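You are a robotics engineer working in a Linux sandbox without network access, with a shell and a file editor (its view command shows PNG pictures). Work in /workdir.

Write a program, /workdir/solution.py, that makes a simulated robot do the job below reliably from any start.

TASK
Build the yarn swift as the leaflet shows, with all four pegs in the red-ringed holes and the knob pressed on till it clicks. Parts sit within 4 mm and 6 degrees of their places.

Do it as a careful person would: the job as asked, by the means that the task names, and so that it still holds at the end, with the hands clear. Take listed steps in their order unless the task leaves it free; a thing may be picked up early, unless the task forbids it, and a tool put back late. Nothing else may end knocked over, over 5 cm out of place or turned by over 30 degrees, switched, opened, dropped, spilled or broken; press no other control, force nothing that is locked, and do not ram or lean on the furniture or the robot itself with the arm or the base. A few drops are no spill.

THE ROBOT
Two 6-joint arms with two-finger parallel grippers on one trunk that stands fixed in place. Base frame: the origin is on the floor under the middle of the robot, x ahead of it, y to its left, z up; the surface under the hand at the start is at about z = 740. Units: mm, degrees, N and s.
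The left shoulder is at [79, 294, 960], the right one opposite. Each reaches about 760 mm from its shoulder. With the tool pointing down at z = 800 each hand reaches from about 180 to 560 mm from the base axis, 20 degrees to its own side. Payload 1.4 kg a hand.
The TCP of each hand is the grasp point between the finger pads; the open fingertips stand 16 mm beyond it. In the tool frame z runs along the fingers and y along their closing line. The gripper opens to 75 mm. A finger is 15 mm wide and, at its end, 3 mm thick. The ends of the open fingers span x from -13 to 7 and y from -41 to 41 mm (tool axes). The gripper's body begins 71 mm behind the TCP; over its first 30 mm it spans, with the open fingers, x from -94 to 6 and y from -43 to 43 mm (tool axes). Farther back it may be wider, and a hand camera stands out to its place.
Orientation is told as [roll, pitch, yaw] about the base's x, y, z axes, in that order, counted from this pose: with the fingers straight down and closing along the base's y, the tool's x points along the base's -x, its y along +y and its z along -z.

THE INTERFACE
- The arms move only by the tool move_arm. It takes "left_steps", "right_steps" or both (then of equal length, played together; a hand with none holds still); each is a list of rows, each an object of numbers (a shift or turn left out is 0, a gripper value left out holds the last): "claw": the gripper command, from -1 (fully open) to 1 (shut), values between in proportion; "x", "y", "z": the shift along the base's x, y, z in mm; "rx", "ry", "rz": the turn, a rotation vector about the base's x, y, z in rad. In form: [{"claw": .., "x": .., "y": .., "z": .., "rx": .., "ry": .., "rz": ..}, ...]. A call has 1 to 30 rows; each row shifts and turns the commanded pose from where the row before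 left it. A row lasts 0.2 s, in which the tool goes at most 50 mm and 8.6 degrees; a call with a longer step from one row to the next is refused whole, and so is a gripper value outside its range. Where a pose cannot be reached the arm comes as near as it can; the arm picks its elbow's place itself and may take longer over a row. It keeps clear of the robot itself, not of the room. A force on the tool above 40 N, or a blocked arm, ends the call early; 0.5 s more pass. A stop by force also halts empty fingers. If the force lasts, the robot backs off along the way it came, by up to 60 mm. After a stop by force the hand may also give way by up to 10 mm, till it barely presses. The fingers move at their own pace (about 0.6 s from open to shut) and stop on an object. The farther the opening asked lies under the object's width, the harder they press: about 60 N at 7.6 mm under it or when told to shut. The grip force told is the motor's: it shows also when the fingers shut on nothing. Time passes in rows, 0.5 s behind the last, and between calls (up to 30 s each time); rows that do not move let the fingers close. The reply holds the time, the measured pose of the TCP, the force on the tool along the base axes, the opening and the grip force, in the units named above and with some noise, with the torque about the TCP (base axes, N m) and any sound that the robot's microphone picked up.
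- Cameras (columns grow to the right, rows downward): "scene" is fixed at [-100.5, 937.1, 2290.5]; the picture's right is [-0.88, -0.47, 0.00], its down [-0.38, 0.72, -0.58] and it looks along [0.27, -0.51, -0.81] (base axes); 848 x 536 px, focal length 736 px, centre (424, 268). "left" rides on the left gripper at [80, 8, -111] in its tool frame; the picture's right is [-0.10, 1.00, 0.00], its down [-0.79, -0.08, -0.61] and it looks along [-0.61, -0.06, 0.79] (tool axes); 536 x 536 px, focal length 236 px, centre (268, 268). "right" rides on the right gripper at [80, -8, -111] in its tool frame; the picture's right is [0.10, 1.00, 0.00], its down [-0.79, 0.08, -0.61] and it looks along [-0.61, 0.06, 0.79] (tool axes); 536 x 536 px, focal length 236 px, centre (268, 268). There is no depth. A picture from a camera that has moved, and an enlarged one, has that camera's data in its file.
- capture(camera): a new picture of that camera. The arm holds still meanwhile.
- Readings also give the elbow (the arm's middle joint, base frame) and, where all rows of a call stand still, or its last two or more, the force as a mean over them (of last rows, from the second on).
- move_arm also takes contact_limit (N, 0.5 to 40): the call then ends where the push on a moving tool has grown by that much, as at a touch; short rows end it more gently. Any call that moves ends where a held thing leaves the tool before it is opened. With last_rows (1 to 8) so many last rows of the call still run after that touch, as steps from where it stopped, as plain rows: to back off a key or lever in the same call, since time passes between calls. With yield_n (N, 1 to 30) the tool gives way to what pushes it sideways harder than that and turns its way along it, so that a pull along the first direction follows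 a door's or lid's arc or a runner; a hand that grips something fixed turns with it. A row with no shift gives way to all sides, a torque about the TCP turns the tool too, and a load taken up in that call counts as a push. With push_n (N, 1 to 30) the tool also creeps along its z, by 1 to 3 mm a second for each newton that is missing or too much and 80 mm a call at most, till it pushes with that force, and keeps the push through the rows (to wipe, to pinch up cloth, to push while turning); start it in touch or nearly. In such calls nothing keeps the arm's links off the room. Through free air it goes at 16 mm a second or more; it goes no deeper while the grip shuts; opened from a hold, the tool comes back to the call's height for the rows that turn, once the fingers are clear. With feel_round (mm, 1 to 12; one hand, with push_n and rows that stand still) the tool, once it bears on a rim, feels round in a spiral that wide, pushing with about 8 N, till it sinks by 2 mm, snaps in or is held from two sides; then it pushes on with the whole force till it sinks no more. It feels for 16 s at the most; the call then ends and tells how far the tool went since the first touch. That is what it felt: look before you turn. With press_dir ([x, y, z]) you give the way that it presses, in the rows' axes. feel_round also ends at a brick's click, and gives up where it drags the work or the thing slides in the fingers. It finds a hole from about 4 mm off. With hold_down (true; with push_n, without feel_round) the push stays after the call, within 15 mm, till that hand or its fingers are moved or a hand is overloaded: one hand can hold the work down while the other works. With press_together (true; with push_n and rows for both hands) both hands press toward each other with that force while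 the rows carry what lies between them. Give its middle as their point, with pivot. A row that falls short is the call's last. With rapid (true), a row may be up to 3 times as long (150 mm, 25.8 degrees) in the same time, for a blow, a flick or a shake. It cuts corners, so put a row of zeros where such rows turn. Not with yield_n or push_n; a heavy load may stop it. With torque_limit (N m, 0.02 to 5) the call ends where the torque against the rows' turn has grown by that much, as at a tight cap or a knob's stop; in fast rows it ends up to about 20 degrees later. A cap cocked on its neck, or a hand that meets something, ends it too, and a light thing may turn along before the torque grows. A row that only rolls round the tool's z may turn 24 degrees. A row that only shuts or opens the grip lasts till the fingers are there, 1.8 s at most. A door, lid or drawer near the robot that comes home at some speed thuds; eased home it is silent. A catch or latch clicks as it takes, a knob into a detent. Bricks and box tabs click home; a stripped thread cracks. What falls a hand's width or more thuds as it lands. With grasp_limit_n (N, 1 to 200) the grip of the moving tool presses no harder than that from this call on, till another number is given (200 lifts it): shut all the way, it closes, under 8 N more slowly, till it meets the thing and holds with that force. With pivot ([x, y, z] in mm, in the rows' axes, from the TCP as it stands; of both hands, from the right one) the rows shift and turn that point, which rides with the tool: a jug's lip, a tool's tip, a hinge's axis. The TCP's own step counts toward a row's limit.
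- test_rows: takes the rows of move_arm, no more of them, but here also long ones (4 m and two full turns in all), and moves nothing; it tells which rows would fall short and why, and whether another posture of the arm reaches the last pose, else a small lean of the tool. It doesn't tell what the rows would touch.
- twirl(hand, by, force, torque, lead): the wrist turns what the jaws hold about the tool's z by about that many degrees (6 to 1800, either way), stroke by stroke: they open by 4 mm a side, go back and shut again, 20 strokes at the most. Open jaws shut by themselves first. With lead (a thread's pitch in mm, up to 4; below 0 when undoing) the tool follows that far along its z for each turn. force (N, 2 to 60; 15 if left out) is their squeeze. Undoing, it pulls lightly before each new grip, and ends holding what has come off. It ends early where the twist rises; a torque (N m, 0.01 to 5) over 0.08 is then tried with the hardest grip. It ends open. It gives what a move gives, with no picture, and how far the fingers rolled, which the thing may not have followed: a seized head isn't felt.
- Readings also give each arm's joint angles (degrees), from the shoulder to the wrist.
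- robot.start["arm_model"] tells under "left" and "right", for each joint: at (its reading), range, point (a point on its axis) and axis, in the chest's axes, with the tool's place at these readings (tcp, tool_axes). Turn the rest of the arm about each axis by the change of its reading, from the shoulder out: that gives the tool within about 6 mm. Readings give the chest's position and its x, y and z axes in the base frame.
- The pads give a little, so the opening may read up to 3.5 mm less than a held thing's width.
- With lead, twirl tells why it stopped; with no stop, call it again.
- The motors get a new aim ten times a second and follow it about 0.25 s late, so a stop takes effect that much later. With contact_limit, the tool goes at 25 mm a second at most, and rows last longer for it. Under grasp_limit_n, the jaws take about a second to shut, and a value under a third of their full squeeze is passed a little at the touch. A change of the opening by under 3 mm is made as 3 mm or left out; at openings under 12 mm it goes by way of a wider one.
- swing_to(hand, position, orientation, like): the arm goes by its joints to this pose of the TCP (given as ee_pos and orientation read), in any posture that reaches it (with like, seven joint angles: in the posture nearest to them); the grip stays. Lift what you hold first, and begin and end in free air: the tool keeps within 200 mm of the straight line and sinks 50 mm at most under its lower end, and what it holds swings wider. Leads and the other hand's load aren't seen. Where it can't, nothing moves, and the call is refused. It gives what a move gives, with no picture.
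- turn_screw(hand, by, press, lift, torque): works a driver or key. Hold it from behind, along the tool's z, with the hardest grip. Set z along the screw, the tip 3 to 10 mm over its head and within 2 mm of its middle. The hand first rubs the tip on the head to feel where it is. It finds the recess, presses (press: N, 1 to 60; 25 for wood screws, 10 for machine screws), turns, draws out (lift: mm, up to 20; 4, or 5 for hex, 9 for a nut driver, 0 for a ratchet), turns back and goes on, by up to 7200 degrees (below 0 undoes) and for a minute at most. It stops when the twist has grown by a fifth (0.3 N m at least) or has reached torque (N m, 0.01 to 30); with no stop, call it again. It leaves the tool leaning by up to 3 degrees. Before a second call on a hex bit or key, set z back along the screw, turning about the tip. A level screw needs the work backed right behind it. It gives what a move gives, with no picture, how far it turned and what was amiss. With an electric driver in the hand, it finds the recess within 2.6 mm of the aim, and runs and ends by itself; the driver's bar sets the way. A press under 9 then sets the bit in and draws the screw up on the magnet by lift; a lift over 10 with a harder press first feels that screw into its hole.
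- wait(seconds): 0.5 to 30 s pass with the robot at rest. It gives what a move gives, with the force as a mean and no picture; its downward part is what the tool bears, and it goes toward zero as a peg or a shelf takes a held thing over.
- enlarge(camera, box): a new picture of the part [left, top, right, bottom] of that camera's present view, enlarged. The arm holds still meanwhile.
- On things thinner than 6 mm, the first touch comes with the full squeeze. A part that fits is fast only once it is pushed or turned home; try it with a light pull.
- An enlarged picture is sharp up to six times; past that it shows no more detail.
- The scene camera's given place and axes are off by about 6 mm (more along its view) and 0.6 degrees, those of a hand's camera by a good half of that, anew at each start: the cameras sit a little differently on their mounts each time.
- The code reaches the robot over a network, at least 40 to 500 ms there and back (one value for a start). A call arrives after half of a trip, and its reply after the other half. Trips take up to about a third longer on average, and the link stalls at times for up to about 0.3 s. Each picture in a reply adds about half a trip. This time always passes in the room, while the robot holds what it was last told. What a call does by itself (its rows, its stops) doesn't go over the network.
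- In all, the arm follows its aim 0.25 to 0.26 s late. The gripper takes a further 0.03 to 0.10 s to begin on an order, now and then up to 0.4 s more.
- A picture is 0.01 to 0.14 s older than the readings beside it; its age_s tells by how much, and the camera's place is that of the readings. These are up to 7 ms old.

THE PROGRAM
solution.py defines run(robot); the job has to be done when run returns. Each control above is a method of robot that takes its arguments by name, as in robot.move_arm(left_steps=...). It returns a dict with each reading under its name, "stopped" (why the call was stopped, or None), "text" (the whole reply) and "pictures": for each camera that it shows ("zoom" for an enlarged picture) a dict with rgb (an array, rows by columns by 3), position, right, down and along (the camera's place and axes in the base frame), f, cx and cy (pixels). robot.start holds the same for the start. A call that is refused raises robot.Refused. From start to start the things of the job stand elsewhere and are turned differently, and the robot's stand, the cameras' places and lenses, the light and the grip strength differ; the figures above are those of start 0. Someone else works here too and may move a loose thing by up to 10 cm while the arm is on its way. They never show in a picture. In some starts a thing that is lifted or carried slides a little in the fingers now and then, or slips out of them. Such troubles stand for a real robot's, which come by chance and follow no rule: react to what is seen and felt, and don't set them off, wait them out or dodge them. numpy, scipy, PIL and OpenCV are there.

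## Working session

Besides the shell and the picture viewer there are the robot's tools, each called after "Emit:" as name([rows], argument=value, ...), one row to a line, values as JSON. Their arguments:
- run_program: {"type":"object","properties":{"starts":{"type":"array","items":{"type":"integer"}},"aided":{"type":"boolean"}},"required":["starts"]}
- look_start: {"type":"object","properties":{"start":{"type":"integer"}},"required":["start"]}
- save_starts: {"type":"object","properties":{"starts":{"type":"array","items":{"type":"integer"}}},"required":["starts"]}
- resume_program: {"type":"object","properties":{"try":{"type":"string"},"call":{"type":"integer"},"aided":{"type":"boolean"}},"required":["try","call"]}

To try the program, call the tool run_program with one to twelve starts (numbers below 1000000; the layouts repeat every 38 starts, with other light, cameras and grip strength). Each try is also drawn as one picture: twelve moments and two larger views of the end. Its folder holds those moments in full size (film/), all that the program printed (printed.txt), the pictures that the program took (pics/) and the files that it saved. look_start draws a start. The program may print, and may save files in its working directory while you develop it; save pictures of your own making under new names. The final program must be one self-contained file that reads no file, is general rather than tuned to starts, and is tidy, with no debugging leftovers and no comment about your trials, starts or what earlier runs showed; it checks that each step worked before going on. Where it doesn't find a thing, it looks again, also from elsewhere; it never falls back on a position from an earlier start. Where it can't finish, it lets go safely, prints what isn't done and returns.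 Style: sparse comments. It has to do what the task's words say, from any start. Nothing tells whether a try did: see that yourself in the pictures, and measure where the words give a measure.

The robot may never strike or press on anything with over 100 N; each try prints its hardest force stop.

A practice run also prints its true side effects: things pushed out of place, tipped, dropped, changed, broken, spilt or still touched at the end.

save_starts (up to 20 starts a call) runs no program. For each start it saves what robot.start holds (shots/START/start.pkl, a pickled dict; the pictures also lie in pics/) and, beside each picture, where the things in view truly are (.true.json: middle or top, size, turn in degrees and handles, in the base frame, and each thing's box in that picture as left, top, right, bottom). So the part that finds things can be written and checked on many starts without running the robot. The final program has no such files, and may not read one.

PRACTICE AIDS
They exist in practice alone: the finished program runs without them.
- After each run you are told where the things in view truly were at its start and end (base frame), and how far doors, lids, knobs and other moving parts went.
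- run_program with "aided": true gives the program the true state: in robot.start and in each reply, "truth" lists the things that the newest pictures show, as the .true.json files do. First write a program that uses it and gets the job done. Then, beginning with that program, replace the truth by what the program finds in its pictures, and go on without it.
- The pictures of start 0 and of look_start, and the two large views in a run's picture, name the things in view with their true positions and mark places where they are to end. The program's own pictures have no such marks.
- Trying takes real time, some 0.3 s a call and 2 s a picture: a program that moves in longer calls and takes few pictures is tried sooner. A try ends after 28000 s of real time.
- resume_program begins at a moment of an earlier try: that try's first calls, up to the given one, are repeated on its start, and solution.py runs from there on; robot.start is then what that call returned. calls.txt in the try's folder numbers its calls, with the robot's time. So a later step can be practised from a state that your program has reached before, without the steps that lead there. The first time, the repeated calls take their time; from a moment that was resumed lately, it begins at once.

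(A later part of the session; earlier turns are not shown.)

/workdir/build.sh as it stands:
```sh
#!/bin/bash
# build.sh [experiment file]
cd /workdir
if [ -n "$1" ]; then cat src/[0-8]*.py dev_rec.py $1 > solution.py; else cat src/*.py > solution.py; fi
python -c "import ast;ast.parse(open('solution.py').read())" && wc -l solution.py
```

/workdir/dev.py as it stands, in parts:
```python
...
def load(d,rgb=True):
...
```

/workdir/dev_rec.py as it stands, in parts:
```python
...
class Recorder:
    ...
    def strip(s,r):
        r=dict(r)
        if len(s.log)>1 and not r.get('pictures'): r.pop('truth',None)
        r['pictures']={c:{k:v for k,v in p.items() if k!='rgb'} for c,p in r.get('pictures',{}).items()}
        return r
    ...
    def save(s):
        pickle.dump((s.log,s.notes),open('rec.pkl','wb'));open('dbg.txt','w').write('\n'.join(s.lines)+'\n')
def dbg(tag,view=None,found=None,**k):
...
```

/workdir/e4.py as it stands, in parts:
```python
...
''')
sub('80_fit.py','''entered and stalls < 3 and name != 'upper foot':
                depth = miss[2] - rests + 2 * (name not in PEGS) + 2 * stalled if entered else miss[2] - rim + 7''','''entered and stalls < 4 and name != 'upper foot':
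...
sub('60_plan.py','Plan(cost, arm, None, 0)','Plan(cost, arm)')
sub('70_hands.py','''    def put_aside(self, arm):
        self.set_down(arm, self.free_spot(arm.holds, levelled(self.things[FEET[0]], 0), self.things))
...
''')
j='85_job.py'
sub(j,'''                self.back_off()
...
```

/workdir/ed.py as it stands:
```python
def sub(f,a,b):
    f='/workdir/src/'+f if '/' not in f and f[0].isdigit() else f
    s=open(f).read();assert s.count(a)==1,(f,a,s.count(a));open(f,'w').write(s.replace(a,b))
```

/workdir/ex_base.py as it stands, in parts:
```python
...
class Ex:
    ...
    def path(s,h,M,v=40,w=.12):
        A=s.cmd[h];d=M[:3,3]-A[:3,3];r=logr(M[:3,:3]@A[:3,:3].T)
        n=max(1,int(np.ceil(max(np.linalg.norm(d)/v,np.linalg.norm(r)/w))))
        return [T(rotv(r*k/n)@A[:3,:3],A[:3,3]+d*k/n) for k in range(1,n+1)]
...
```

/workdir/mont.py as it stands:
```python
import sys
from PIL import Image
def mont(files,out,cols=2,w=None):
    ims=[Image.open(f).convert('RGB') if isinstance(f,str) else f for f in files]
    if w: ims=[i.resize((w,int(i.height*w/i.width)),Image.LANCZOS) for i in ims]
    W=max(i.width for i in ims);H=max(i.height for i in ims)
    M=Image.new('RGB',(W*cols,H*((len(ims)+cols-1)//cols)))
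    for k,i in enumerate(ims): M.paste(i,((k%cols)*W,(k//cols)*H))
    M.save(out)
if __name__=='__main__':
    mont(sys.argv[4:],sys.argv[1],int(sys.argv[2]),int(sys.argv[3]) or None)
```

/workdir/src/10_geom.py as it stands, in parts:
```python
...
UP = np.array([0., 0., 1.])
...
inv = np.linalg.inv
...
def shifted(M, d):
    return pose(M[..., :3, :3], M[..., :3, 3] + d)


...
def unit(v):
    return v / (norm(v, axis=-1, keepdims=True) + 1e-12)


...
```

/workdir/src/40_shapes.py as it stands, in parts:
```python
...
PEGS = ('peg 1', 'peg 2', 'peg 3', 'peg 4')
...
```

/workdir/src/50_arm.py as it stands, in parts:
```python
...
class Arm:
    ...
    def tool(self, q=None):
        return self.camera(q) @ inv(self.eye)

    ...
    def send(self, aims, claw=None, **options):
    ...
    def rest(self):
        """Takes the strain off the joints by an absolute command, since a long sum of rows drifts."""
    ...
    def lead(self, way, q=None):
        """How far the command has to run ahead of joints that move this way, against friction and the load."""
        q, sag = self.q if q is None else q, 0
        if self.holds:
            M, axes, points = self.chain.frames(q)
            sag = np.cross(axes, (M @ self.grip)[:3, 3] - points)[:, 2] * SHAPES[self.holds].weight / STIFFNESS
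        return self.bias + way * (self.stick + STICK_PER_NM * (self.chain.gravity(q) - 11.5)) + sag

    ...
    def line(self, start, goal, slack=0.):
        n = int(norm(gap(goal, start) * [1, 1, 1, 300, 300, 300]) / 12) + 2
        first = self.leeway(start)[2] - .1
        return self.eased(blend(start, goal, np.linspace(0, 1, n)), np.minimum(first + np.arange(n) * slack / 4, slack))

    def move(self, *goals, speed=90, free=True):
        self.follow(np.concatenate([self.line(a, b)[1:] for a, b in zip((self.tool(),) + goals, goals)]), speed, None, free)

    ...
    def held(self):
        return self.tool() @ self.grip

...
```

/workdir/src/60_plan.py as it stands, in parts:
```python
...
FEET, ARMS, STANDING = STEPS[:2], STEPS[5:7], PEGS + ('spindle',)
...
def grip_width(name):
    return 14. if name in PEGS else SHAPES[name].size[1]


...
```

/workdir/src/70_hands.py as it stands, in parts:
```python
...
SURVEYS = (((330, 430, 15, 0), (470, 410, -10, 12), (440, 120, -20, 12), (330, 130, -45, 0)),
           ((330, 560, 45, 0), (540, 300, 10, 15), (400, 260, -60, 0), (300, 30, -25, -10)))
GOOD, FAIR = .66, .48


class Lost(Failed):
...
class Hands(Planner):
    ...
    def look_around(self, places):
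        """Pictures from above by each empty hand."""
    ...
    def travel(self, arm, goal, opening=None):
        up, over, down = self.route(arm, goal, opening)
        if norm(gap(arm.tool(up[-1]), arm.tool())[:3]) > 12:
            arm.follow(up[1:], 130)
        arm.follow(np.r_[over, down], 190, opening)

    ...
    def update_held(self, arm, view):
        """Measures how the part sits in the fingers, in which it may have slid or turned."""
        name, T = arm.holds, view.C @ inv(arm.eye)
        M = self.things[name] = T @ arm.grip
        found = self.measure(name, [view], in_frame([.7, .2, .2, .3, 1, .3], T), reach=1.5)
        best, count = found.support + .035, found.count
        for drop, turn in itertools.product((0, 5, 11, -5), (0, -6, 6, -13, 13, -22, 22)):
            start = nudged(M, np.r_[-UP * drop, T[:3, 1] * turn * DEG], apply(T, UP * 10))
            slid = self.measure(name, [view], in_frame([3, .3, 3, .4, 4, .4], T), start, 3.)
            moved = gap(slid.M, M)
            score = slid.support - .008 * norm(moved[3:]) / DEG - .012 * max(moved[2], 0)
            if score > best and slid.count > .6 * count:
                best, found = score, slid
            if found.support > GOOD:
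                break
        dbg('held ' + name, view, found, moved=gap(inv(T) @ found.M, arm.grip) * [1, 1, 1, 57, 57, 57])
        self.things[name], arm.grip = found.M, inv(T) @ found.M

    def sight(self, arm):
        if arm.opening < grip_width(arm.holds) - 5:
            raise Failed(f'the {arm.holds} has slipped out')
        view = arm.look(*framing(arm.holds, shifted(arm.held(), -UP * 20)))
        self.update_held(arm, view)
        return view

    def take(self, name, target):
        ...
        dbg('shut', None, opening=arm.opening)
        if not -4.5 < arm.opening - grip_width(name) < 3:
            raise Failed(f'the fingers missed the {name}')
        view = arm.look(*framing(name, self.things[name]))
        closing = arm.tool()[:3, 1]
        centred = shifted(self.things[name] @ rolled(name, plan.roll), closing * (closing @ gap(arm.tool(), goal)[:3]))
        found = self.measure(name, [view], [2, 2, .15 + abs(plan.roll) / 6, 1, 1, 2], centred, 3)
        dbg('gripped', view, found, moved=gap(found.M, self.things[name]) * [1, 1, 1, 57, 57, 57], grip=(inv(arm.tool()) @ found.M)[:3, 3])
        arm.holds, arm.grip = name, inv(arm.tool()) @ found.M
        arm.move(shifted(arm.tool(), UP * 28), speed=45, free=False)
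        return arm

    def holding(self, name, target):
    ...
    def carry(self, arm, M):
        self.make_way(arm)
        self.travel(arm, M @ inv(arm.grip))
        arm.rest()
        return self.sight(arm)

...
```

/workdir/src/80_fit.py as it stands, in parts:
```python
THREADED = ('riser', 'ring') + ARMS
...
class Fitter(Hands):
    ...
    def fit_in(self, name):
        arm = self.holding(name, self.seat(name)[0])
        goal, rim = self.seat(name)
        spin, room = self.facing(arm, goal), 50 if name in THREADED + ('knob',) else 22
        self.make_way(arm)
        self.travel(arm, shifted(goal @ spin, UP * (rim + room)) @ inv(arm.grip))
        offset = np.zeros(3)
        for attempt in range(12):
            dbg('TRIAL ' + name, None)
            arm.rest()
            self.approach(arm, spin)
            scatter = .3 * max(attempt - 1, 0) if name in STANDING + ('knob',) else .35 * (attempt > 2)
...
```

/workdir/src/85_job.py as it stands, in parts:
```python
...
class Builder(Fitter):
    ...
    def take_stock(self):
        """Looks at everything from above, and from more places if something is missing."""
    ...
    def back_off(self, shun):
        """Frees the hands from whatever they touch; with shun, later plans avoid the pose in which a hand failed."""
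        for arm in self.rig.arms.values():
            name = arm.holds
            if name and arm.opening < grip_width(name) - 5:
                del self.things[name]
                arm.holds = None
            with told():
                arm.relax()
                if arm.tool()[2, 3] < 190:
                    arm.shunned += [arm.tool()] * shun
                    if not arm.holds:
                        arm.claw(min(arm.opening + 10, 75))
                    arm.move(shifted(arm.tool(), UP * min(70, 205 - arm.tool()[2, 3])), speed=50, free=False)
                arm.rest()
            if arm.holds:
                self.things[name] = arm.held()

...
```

View /workdir/pics/a.png

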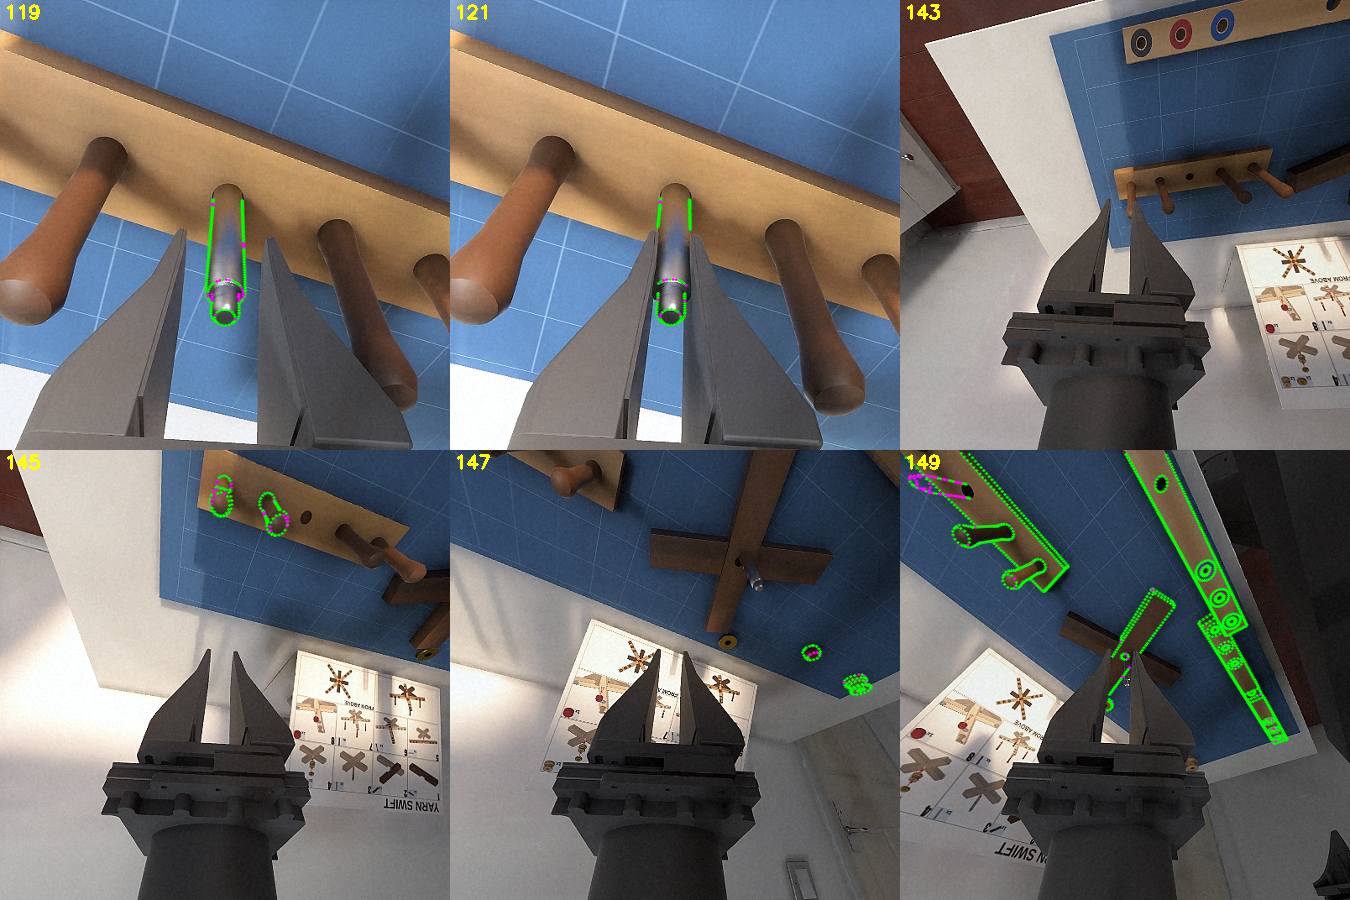

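```bash
cd /workdir && cat src/45_find.py src/10_geom.py && cat ed.py
```

```text
# log red/green, log blue/green and log brightness, all against the board's, and their spreads
COLOURS = {'board': ((0, 0, 0), (.1, .08, .5)), 'grey': ((.33, -.32, .2), (.06, .06, 1)),
           'dark': ((.57, -.48, -.35), (.09, .08, .28)), 'light': ((.55, -.64, .25), (.07, .08, .28)),
           'brass': ((.58, -1.2, .15), (.1, .2, .45)), 'red': ((1.2, -.17, -.45), (.25, .13, .45))}
TWINS = {'lower foot': 'upper foot', 'upper foot': 'lower foot', 'lower arm': 'upper arm', 'upper arm': 'lower arm'}
CELL = 3.
CELLS = np.stack(np.meshgrid(np.arange(-420, 421, CELL), np.arange(-750, 751, CELL), 0., indexing='ij'), -1)[:, :, 0]
TABLE_Z = -6.
LEVEL = np.array([2, 2, .12, .1, .1, 2.])
FREE = np.array([2, 2, 2, 3, 3, 2.])


def ground(xy):
    return np.where((np.abs(xy[..., :2]) < BOARD_HALF).all(-1), 0., TABLE_Z)


def colour_shares(rgb):
    tones = np.log(cv2.GaussianBlur(rgb.astype('f4'), (0, 0), 1) + 6)
    r, g, b = np.moveaxis(tones - np.median(tones[blue_mask(rgb)], 0), -1, 0)
    traits = np.stack([r - g, b - g, g], -1)
    likely = np.stack([(1 + (((traits - mean) / spread) ** 2).sum(-1) / 6) ** -4.5 for mean, spread in COLOURS.values()], -1)
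    shares = likely / (likely.sum(-1, keepdims=True) + 1e-4)
    return dict(zip(COLOURS, np.moveaxis(shares, -1, 0).astype('f4')))


def outside(size, X):
    """How far points in a part's frame lie outside its footprint."""
    if size[0] == size[1]:
        return norm(X[..., :2], axis=-1) - size[0] / 2
    return (np.abs(X[..., :2]) - size[:2] / 2).max(-1)


def aslant(shape, found, views, others):
    """A fit that lets the part lean on the board's edge or on another part, if that is clearly better than found."""
    leans = np.r_[np.zeros((1, 3)), circle(6) * 10 / shape.size[[1, 0, 2]]]
    best = best_fit(fit(shape, found.M @ pose(rot(lean), UP * 2), [4, 4, 4, 8, 8, 2], views, others) for lean in leans)
    return best if best.support > max(found.support + .05, .6) else found


class Survey:
    """Finds things by their colours in maps made from several views, and makes sure of them by their edges."""

    def __init__(self, views, walls=()):
        self.views, self.shares, self.open = views, [colour_shares(view.rgb) for view in views], []
        for view in views:
            uv = np.stack(np.meshgrid(*[np.arange(2., n, 4) for n in view.size]), -1)
            covered = hidden(view.on_plane(uv).reshape(-1, 3), view.C[:3, 3], view.screens + list(walls), 2)
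            self.open.append(cv2.resize(1 - covered.reshape(uv.shape[:2]).astype('f4'), tuple(view.size)))

    def map(self, mix, z):
        """From -1 to 1: how far all views agree on this mix of colours at height z; 0 where none sees it."""
        X, total, weights = CELLS + UP * z, 0, 1e-6
        for view, shares, clear in zip(self.views, self.shares, self.open):
            uv, depth = view.project(X), view.depth(X)
            weight = (view.inside(uv, 2) & (depth > 60) & (sample(clear, uv) > .9)) * (300 / norm(X - view.C[:3, 3], axis=-1)) ** 3
            total = total + weight * np.log(sample(sum(shares[c] * k for c, k in mix.items()), uv) + .15)
            weights = weights + weight
        return ((np.exp(total / weights) - .65) * 2 * np.minimum(weights / .1, 1)).astype('f4')

    def board_middle(self):
        evidence = self.map({'board': 1}, 0) - self.map({'grey': 1}, 0)
        middles = [np.array([x, y, 0.]) for x in range(-150, 151, 50) for y in range(-250, 251, 50)]
        return max(middles, key=lambda m: evidence[outside(2 * BOARD_HALF, CELLS - m) < 0].sum())

    def candidates(self, colour, size, things, count):
        mix = {colour: 1, **{'dark': {'light': .6, 'grey': .6}, 'light': {'dark': .5, 'grey': .3}}.get(colour, {})}
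        evidence = self.map(mix, min(size[2], 18) if colour == 'red' else size[2])
        for name, M in things.items():
            evidence[outside(SHAPES[name].size, apply(inv(M), CELLS)) < 3] = -.5
        steps = np.arange(-size[0] // 2 // CELL - 5, size[0] // 2 // CELL + 6) * CELL
        patch = np.stack(np.meshgrid(steps - steps.mean(), steps - steps.mean(), 0., indexing='ij'), -1)[:, :, 0]
        best, turns = np.full(evidence.shape, -9.), np.zeros(evidence.shape)
        for turn in [0] if size[0] == size[1] else np.arange(0, 180, 900 / size[0]):
            d = outside(size, patch @ rz(turn))
            body, rim = d < -1, (d > 2) & (d < 12)
            score = cv2.filter2D(evidence, -1, (body / body.sum() - .6 * rim / rim.sum()).astype('f4'), borderType=cv2.BORDER_CONSTANT)
            turns[score > best], best = turn, np.maximum(best, score)
        best[outside(2 * BOARD_HALF, CELLS) > 100] = -9
        for _ in range(count):
            k = np.unravel_index(best.argmax(), best.shape)
            if best[k] < .1:
                return
            M = flat(*CELLS[k][:2], ground(CELLS[k]), turns[k])
            yield M
            best[outside(size, apply(inv(M), CELLS)) < 4] = -9

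    def settled(self, name, M, others):
        """The best fit near M of a part that lies flat or, over the board's edge, aslant."""
        shape = SHAPES[name]
        starts = [M] + [M @ flat(d, 0) for d in (-9, 9) if not shape.round]
        found = best_fit(fit(shape, start, LEVEL * [3, 3, 1, 1, 1, 1], self.views, others, 5) for start in starts)
        if found.support > .25 and (outside(2 * BOARD_HALF, M[:3, 3]) > -15 or found.support < .6):
            return aslant(shape, found, self.views, others)
        return found

    def find(self, name, things):
        """The part's pose among the other things, or None."""
        shape, best = SHAPES[name], (.42, None)
        others = [placed(s, M) for n, M in things.items() for s in SHAPES[n].solids]
        for M in self.candidates(shape.colour, shape.size, things, 3):
            found = self.settled(name, M, others)
            score = found.support
            if name in TWINS and TWINS[name] not in things and score > best[0]:
                twin = fit(SHAPES[TWINS[name]], found.M, LEVEL, self.views, others, 2)
                dbg('twin', None, own=found.at_middle(), twin=twin.at_middle(), score=0)
                score -= 3 * max(twin.at_middle() - found.at_middle(), 0)
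            dbg('candidate ' + name, None, at=found.M[:3, 3], yaw=yaw_of(found.M), sup=found.support, score=score)
            if score > best[0] and found.count > 30:
                best = score, found.M
        return best[1]
"""Builds the yarn swift. Lengths are mm in the frame of the board's printed grid, z = 0 on its top."""
import contextlib
import itertools

import cv2
import numpy as np
from scipy.spatial import ConvexHull
from scipy.spatial.transform import Rotation

HANDS = ('left', 'right')
DOWN = np.diag([-1., 1., -1.])
UP = np.array([0., 0., 1.])
DEG = np.pi / 180
norm = np.linalg.norm
inv = np.linalg.inv


class Failed(Exception):
    pass


def rot(v):
    v = np.asarray(v, float)
    a = norm(v, axis=-1)[..., None, None] + 1e-12
    K = np.zeros(v.shape + (3,))
    K[..., [2, 0, 1], [1, 2, 0]] = v
    K = (K - np.swapaxes(K, -1, -2)) / a
    return np.eye(3) + np.sin(a) * K + (1 - np.cos(a)) * (K @ K)


def rotvec(R):
    return Rotation.from_matrix(R).as_rotvec()


def rz(deg):
    return rot(np.multiply.outer(deg, UP) * DEG)


def pose(R=np.eye(3), p=(0, 0, 0)):
    R, p = np.asarray(R, float), np.asarray(p, float)
    M = np.zeros(np.broadcast_shapes(R.shape[:-2], p.shape[:-1]) + (4, 4))
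    M[..., :3, :3], M[..., :3, 3], M[..., 3, 3] = R, p, 1
    return M


def flat(x, y, z=0., yaw=0.):
    return pose(rz(yaw), (x, y, z))


def apply(M, X):
    X = np.asarray(X, float)
    if M.ndim == 2:
        return X @ M[:3, :3].T + M[:3, 3]
    return X @ np.swapaxes(M[..., :3, :3], -1, -2) + M[..., None, :3, 3]


def shifted(M, d):
    return pose(M[..., :3, :3], M[..., :3, 3] + d)


def nudged(M, x, about=None):
    about = M[:3, 3] if about is None else about
    R = rot(x[3:6])
    return pose(R @ M[:3, :3], R @ (M[:3, 3] - about) + about + x[:3])


def gap(A, B):
    """Shift and turn that take pose B to pose A."""
    return np.concatenate([A[..., :3, 3] - B[..., :3, 3],
                           rotvec(A[..., :3, :3] @ np.swapaxes(B[..., :3, :3], -1, -2))], -1)


def dot(a, b):
    return (a * b).sum(-1)


def unit(v):
    return v / (norm(v, axis=-1, keepdims=True) + 1e-12)


def orthonormal(R):
    u, _, v = np.linalg.svd(R)
    return u @ v


def wrap(a, period=360.):
    return (a + period / 2) % period - period / 2


def yaw_of(M):
    return np.arctan2(M[..., 1, 0], M[..., 0, 0]) / DEG


def levelled(M, z):
    return flat(*M[:2, 3], z, yaw_of(M))


def tilt_of(M):
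    return np.arccos(np.clip(M[2, 2], -1, 1)) / DEG

def sub(f,a,b):
    f='/workdir/src/'+f if '/' not in f and f[0].isdigit() else f
    s=open(f).read();assert s.count(a)==1,(f,a,s.count(a));open(f,'w').write(s.replace(a,b))
```

```bash
cd /workdir && python - <<'E'
import glob,pickle,re,os
for d in sorted(glob.glob('runs/0[12]*_start*')):
    f=d+'/dbg.txt'
    if not os.path.exists(f): continue
    L=[l for l in open(f) if 'slipped out' in l]
    if not L: continue
    log,notes=pickle.load(open(d+'/rec.pkl','rb'))
    for l in L:
        c=int(l.split()[0]); 
        tk=[n for n in notes if n['tag'].startswith('take') and n['call']<c][-1];h=tk['k']['hand']
        sh=[n for n in notes if n['tag']=='shut' and n['call']<=c][-1]['call']
        print(d[5:],l.strip()[-32:],[(log[i][0][:4],log[i][2].get(h+'_opening'),round(log[i][2][h+'_ee_pos'][2])) for i in range(sh,c+1) if h+'_opening' in log[i][2]][:6])
E
```

```text
025_start10 LE e=the spindle has slipped out [('move', 10.6, 820), ('move', 6.8, 848), ('move', 6.8, 962), ('move', 6.8, 866), ('swin', 6.8, 866)]
```

```bash
cd /workdir && grep -h "Trouble" runs/01[5-9]*/printed.txt runs/02*/printed.txt | cut -c1-100 | sort | uniq -c | sort -rn | head -30; grep -l "left the\|slip" runs/0[12]*/printed.txt | head; grep -h '!!' runs/02[1-4]*/dbg.txt | grep -v snap | cut -c1-200 | head
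```

```text
     24 Trouble: the right arm stopped short: stopped in row 5 (right hand): the force on the tool passed it
     15 Trouble: the upper foot is not where it was
     14 Trouble: the ring is not where it was
     12 Trouble: the knob does not go in
     12 Trouble: no hand can take the peg 1
     11 Trouble: no hand can take the ring
     11 Trouble: cannot find the spindle
     10 Trouble: the left arm stopped short: out of reach
     10 Trouble: no clear way for the left arm
      5 Trouble: the right arm stopped short: stopped in row 4 (right hand): the force on the tool passed it
      2 Trouble: the upper foot does not go in
      2 Trouble: the riser is not where it was
      2 Trouble: the right arm stopped short: stopped in row 4 (right hand): the arm was blocked; the comman
      2 Trouble: the lower foot is not where it was
      2 Trouble: the knob is not where it was
      1 Trouble: the spindle has slipped out
      1 Trouble: the right arm stopped short: stopped in row 9 (right hand): the held thing left the tool; t
      1 Trouble: the right arm stopped short: stopped in row 9 (right hand): the force on the tool passed it
      1 Trouble: the right arm stopped short: stopped in row 8 (right hand): the held thing left the tool; t
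      1 Trouble: the right arm stopped short: stopped in row 8 (right hand): the force on the tool passed it
      1 Trouble: the right arm stopped short: stopped in row 7 (right hand): the force on the tool passed it
      1 Trouble: the right arm stopped short: stopped in row 6 (right hand): the force on the tool passed it
      1 Trouble: the right arm stopped short: stopped in row 5 (right hand): the arm was blocked; the comman
      1 Trouble: the right arm stopped short: stopped in row 4 (right hand): the held thing left the tool; t
      1 Trouble: the right arm stopped short: stopped in row 13 (right hand): the force on the tool passed i
      1 Trouble: the right arm stopped short: stopped in row 11 (right hand): the force on the tool passed i
      1 Trouble: the right arm stopped short: stopped in row 11 (right hand): the arm was blocked; the comma
      1 Trouble: the right arm stopped short: out of reach
      1 Trouble: the lower arm is not where it was
      1 Trouble: the lower arm is not seated
runs/016_start2/printed.txt
runs/021_start23/printed.txt
runs/023_start43/printed.txt
runs/024_start52/printed.txt
runs/024_start55/printed.txt
runs/025_start10/printed.txt
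147 !! text=left joints allow a turn about the tool's z of: [50.0, -190.0] | stopped in row 7 (left hand): the held thing left the tool; the commanded pose is now the measured one
205 !! text=left hand out of reach, approached as far as the arm can: row 3 (row 3: the arm would meet the robot's body; short by 6.0 mm and 0.0 degrees) | left joints allow a turn about the tool's z 
231 !! text=left hand out of reach, approached as far as the arm can: row 26 (row 26: the arm would meet the robot's body; short by 8.0 mm and 0.0 degrees) | left joints allow a turn about the tool's 
257 !! text=left hand out of reach, approached as far as the arm can: row 27 (row 27: the arm would meet the robot's body; short by 11.0 mm and 0.0 degrees) | left joints allow a turn about the tool's
283 !! text=left hand out of reach, approached as far as the arm can: row 14 (row 14: the arm would meet the robot's body; short by 15.0 mm and 0.0 degrees) | left joints allow a turn about the tool's
309 !! text=left hand out of reach, approached as far as the arm can: row 26 (row 26: the arm would meet the robot's body; short by 5.0 mm and 0.0 degrees) | left joints allow a turn about the tool's 
335 !! text=left hand out of reach, approached as far as the arm can: row 14 (row 14: the arm would meet the robot's body; short by 14.0 mm and 0.0 degrees) | left joints allow a turn about the tool's
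361 !! text=left hand out of reach, approached as far as the arm can: row 15 (row 15: the arm would meet the robot's body; short by 15.0 mm and 0.0 degrees) | left joints allow a turn about the tool's
387 !! text=left hand out of reach, approached as far as the arm can: row 15 (row 15: the arm would meet the robot's body; short by 19.0 mm and 0.0 degrees) | left joints allow a turn about the tool's
413 !! text=left hand out of reach, approached as far as the arm can: row 26 (row 26: the arm would meet the robot's body; short by 8.0 mm and 0.0 degrees) | left joints allow a turn about the tool's 
```

```bash
cd /workdir && python - <<'E'
import glob,pickle,re,os
for d in ['016_start2','021_start23','023_start43','024_start52','024_start55']:
    log,notes=pickle.load(open('runs/'+d+'/rec.pkl','rb'))
    for c,(n,k,r) in enumerate(log):
        if r.get('stopped') and 'held thing' in r['stopped']:
            tk=[n for n in notes if n['tag'].startswith('take') and n['call']<c][-1];h=tk['k']['hand']
            print(d,tk['tag'],[(log[i][0][:4],log[i][2].get(h+'_opening'),round(log[i][2][h+'_ee_pos'][2])) for i in range(c-3,c+4) if h+'_opening' in log[i][2]])
E
```

```text
016_start2 take upper foot [('move', 39.6, 770), ('move', 39.6, 790), ('move', 0.0, 834), ('move', 0.0, 834), ('swin', 0.0, 834), ('move', 0.0, 834)]
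021_start23 take ring [('move', 33.0, 766), ('move', 0.0, 793), ('move', 0.0, 792), ('move', 10.1, 792), ('move', 10.1, 859)]
023_start43 take upper arm [('move', 31.5, 792), ('move', 31.5, 941), ('move', 31.5, 946), ('move', 0.0, 818), ('move', 0.0, 819), ('swin', 0.0, 819), ('move', 0.0, 819)]
024_start52 take upper arm [('move', 31.4, 762), ('move', 31.4, 788), ('move', 0.0, 910), ('move', 0.0, 910), ('swin', 0.0, 910), ('move', 0.0, 910)]
024_start55 take lower arm [('move', 31.5, 766), ('move', 0.0, 793), ('move', 0.0, 792), ('move', 10.0, 792), ('move', 10.0, 860)]
```

```bash
cd /workdir && python - <<'E'
from ed import sub
sub('70_hands.py',"""        if arm.opening < grip_width(arm.holds) - 5:
            raise""","""        if arm.opening < EMPTY:
            raise""")
sub('70_hands.py',"GOOD, FAIR = .66, .48\n","GOOD, FAIR = .66, .48\nEMPTY = 3.5\n")
sub('70_hands.py',"""        for drop, turn in itertools.product((0, 5, 11, -5), (0, -6, 6, -13, 13, -22, 22)):
""","""        drops = (0, 5, 11, -5) + (17, 23, 29) * (name in STANDING)
        for drop, turn in itertools.product(drops, (0, -6, 6, -13, 13, -22, 22)):
""")
sub('70_hands.py',"""        arm.holds, arm.grip = name, inv(arm.tool()) @ found.M
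        arm.move(shifted(arm.tool(), UP * 28), speed=45, free=False)
        return arm
""","""        arm.holds, arm.grip, pinch = name, inv(arm.tool()) @ found.M, arm.opening
        arm.move(shifted(arm.tool(), UP * 28), speed=45, free=False)
        if arm.opening < pinch - 2.5:
            arm.holds = None
            raise Lost(name)
        return arm
""")
sub('85_job.py',"if name and arm.opening < grip_width(name) - 5:","if name and arm.opening < EMPTY:")
sub('80_fit.py',"50 if name in THREADED + ('knob',) else 22","22 if name in PEGS + FEET else 50")
E
cat src/20_kin.py | sed -n 1,100p
```

```text
JOINTS = [0, 1, 3, 4, 5, 6]
LEAST_BEND = 16 * DEG


class Chain:
    """An arm's nominal kinematics in the base frame."""

    def __init__(self, start, hand):
        m = start['arm_model'][hand]
        chest = np.array(start['chest position'])
        self.zero = np.array(m['at'])[JOINTS] * DEG
        self.low, self.high = np.array(m['range'])[JOINTS].T * DEG
        self.point = np.array(m['point'])[JOINTS] + chest
        self.axis = unit(np.array(m['axis'])[JOINTS])
        self.tool = pose(orthonormal(np.array(m['tool_axes']).T), np.array(m['tcp']) + chest)
        M, axes, P = self.frames(np.array([0, 0, 0, 0, np.pi / 2, 0]))
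        wrist = P[4] + axes[4] * ((P[5] - P[4]) @ axes[4])
        self.wrist = apply(inv(M), wrist)
        self.links = np.diff([P[0] * [1, 1, 0], P[1], P[2], P[3], wrist], axis=0) @ [1, 0, 1j]
        self.mirror = -np.sign(self.axis[0, 2])
        self.straight = np.angle(self.links[2] / self.links[1])
        self.least = np.maximum(self.low, np.where(np.arange(6) == 2, self.straight + LEAST_BEND, -9))

    def within(self, q, margin):
        return np.clip(q, self.least + margin * DEG, self.high - margin * DEG)

    def slack(self, q):
        """Degrees that are left before the arm is too nearly stretched, or the wrist too bent, to move smoothly."""
        return np.minimum((q[..., 2] - self.straight) / DEG - 23, (self.high[3] - q[..., 3]) / DEG - 3)

    def frames(self, q):
        R = rot(self.axis * (q - self.zero)[..., None])
        steps = pose(R, self.point - np.einsum('...ij,...j->...i', R, self.point))
        M = steps[..., 0, :, :]
        links = [M]
        for j in range(1, 6):
            M = M @ steps[..., j, :, :]
            links.append(M)
        links = np.stack(links, -3)
        axes = np.einsum('...ij,...j->...i', links[..., :3, :3], self.axis)
        points = np.einsum('...ij,...j->...i', links[..., :3, :3], self.point) + links[..., :3, 3]
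        return M @ self.tool, axes, points

    def fk(self, q):
        return self.frames(q)[0]

    def jacobian(self, q):
        M, axes, points = self.frames(q)
        return M, np.swapaxes(np.concatenate([np.cross(axes, M[..., None, :3, 3] - points), axes], -1), -1, -2)

    def ik(self, M):
        """The angles that reach pose M or come near it, and the degrees they have to spare (below 0: out of reach)."""
        x, z = M[..., :3, 0], M[..., :3, 2]
        W = M[..., :3, :3] @ self.wrist + M[..., :3, 3] - self.point[0] * [1, 1, 0]
        out = unit(W * [1, 1, 0])
        left = np.cross(UP, out)
        roll_axis = unit(np.cross(z, left))
        pitch = np.pi - np.arctan2(roll_axis[..., 2], dot(roll_axis, out))
        shoulder, upper, fore, hand = self.links
        span = dot(W, out) + 1j * W[..., 2] - shoulder - hand * np.exp(-1j * pitch)
        c = (abs(span) ** 2 - abs(upper) ** 2 - abs(fore) ** 2) / (2 * abs(upper * fore))
        elbow = self.straight + np.arccos(np.clip(c, -1, np.cos(LEAST_BEND)))
        lift = np.angle((upper + fore * np.exp(-1j * elbow)) / span)
        q = np.stack([-self.mirror * np.arctan2(out[..., 1], out[..., 0]), lift, elbow, pitch - lift - elbow,
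                      np.arccos(np.clip(-self.mirror * dot(z, left), -1, 1)),
                      self.mirror * np.arctan2(dot(x, np.cross(z, roll_axis)), -dot(x, roll_axis))], -1)
        spare = np.minimum(np.minimum(q - self.low, self.high - q).min(-1) / DEG, (np.cos(LEAST_BEND) - c) * 100)
        return q, spare

    def gravity(self, q):
        M, axes, P = self.frames(q)
        hand = M[..., :3, 3] + M[..., :3, :3] @ np.array([-40., 0, -105])
        masses = ((2, (P[..., 1, :] + P[..., 2, :]) / 2, 1.2), (3, (P[..., 2, :] + P[..., 3, :]) / 2, 1.),
                  (4, (P[..., 3, :] + P[..., 4, :]) / 2, .45), (5, P[..., 5, :], .4), (6, hand, .8))
        torque = np.zeros(q.shape)
        for n, x, kg in masses:
            torque[..., :n] -= (axes * np.cross(x[..., None, :] - P, UP)).sum(-1)[..., :n] * kg * 9.81e-3
        return torque


def nominal_mount(hand):
    s = 1 if hand == 'left' else -1
    axes = [[-.0978 * s, .9952, 0], [-.7869, -.0774 * s, -.6123], [-.6093, -.0599 * s, .7906]]
    return pose(orthonormal(np.array(axes).T), (80, 8 * s, -111))


class Calibration:
    """Learns from the hand cameras where the board lies and how the links differ from the motors' readings."""
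    # per arm: joint offsets, camera turn and shift, flex under weight, play by direction, play by weight, arm's shift
    MEAN = np.r_[np.zeros(12), 0, .05, .04, .3, .1, 0, -.13, -.05, -.02, -.02, -.07, -.03, 0, 0, 0, .14, .16, 0, 2, 0, 0]
    SPREAD = np.r_[.5, .5, .5, 4, 2, 3, [.3] * 3, 3, 3, 5, .01, .02, .05, .15, .4, .01, [.04] * 6,
                   .01, .05, .05, .1, .15, .05, 2.5, 1.5, 1.5]
    MIDWAY = np.array([0, 35, 85, 60, 90, 0]) * DEG

    def __init__(self, chains, board):
        self.chains, self.guess = chains, board
        self.mean = np.r_[np.zeros(6), self.MEAN, self.MEAN]
        self.spread = np.r_[40, 40, 3, .15, .15, 2, self.SPREAD, self.SPREAD]
        self.x = self.mean.copy()
```

```bash
cd /workdir && cat > ex11.py <<'E'


def drop(job, name, rng):
    arm = job.take(name, None)
    a, b = job.things[name][:3, 3], job.things['lower foot'][:3, 3]
    s, z = rng.uniform(0, 1), rng.choice([30, 60, 120])
    T = shifted(arm.tool(), (b - a) * [1, 1, 0] * s + UP * (z + 100 * (s < .4) * (z < 100) - 23))
    job.travel(arm, T)
    way = unit((b - a) * [1, 1, 0])
    M, q0 = arm.tool(), arm.q
    qs = arm.line(M, shifted(M, way * 60))
    print('drop', name, 'from', arm.held()[:3, 3].round())
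    arm.send(qs[1:3] + arm.lead(0))
    arm.holds = None
    arm.send(qs[3:] + arm.lead(0), 40)
    del job.things[name]
    arm.rest()
    arm.move(shifted(arm.tool(), UP * max(200 - arm.tool()[2, 3], 1)))


def run(robot):
    robot = Recorder(robot)
    job = robot.job = Builder(robot)
    rng = np.random.default_rng(int(abs(robot.start['left_ee_pos'][0]) * 1000 + robot.start['pictures']['scene']['rgb'].sum()) % 100000)
    try:
        job.take_stock()
        drop(job, 'spindle', rng)
        drop(job, PEGS[rng.integers(4)], rng)
        for places in SURVEYS:
            job.look_around(places)
        dbg('END', None)
    except Exception:
        print(traceback.format_exc()[-900:])
    finally:
        print('calls', len(robot.log), 'time', robot.log[-1][2].get('time'), 'cpu %.0f' % time.process_time())
        robot.save()
E
./build.sh ex11.py; cat dev.py | head -80
```

```text
2203 solution.py
import glob,pickle,os,re,json,time,sys
import numpy as np, cv2
from PIL import Image
from mont import mont
np.set_printoptions(precision=2,suppress=True,linewidth=170)
def load(d,rgb=True):
    log,notes=pickle.load(open(d+'/rec.pkl','rb'))
    files=sorted(glob.glob(d+'/pics/*.png'),key=lambda f:int(os.path.basename(f).split('_')[0]))
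    files=[f for f in files if not os.path.basename(f).startswith('000_')]
    k=0
    for i,(n,a,r) in enumerate(log):
        for c,p in r.get('pictures',{}).items():
            if i==0: p['file']=f'{d}/pics/000_{c}.png'
            else: p['file']=files[k];k+=1
    return log,notes
def pic(log,i,c=None):
    ps=log[i][2]['pictures'];p=dict(ps[c] if c else list(ps.values())[0])
    p['rgb']=np.array(Image.open(p['file']).convert('RGB'));return p
def src(pat='src/*.py'):
    return ''.join(open(f).read() for f in sorted(glob.glob(pat)))
def draw(f,k=0,s=2,pad=30,size=None):
    m=f.marks[k];v=m['view'];uv=v.project(m['X']@f.M[:3,:3].T+f.M[:3,3])
    lo=np.maximum(uv.min(0)-pad,0).astype(int);hi=np.minimum(uv.max(0)+pad,v.size).astype(int)
    if size: s=size/(hi-lo).max()
    im=cv2.resize(v.rgb[lo[1]:hi[1],lo[0]:hi[0]],None,fx=s,fy=s,interpolation=cv2.INTER_CUBIC)
    for p,w in zip((uv-lo)*s-.5,m['weight']): cv2.circle(im,tuple(int(x) for x in p*16),16,(0,255,0) if w>.5 else (255,0,255),-1,cv2.LINE_AA,4)
    return Image.fromarray(im)
def show(log,notes,calls,out='pics/a.png',cols=3,size=500,tag=None,crop=False):
    ims=[]
    for c in calls:
        im=pic(log,c)['rgb'];s=size/im.shape[1];lo=np.zeros(2)
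        ms=[n['marks'] for n in notes if 'marks' in n and n['marks'][0]==c and (tag is None or tag in n['tag'])]
        if crop and ms:
            uv=ms[0][1];mid=(uv.min(0)+uv.max(0))/2;h=np.ptp(uv,axis=0).max()/2+15;lo=np.maximum(mid-h,0).astype(int);im=im[lo[1]:lo[1]+int(2*h),lo[0]:lo[0]+int(2*h)];s=size/max(im.shape[:2])
        im=cv2.resize(im,None,fx=s,fy=s,interpolation=cv2.INTER_CUBIC)
        for _,uv,w in ms:
            for p,k in zip((uv-lo)*s-.5,w): cv2.circle(im,tuple(int(x) for x in p*16),14,(0,255,0) if k>.5 else (255,0,255),-1,cv2.LINE_AA,4)
        cv2.putText(im,str(c),(4,18),0,.6,(255,255,0),2);ims.append(Image.fromarray(im))
    mont(ims,out,cols)
def restore(G,d,call,log=None,notes=None):
    """job as at the last note before this call, arms read at the call"""
    if log is None: log,notes=load('runs/'+d)
    class R: pass
    r=R();r.start=log[0][2];j=G['Builder'](r);n=[n for n in notes if n['call']<call and 'state' in n][-1]
    j.things=dict(n['things']);j.done,j.rig.cal.guess,j.rig.cal.x,arms=n['state']
    for h,a in j.rig.arms.items():
        a.q,a.aim,e,a.eye,a.holds,a.grip=arms[h][:6];a.bias,a.stick=e[:6],e[6:]
        for i in range(max(n['call']-8,0),call+1):
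            if h+'_ee_pos' in log[i][2]: a.read(log[i][2])
    return j
def survey(G,d):
    """survey views (recentred by truth), true things, and the shift used"""
    log,notes=load('runs/'+d);views=[]
    k=[i for i,n in enumerate(notes) if n['tag']=='truth'][0]
    a,b=notes[k-1]['state'],notes[k]['state']
    B0=a[1]@G['pose'](G['rot'](a[2][3:6]*np.pi/180),a[2][:3]);mid=(np.linalg.inv(B0)@b[1])[:3,3]
    fin=[n for n in notes if n['tag']=='fingers']
    j=restore(G,d,notes[k]['call']+1,log,notes)
    for n in notes[:k]:
        if n['tag']=='survey' and n['view'][2] is not None:
            c,C,info,_=n['view'];p=pic(log,c);h=list(log[c][2]['pictures'])[0]
            v=G['View'](p,G['shifted'](C,-mid),h);v.info=info;arm=j.rig.arms[h];arm.opening=75;v.screens=arm.screens(v.C);views.append(v)
    j.things=dict(notes[k]['things'])
    return j,views,mid
```

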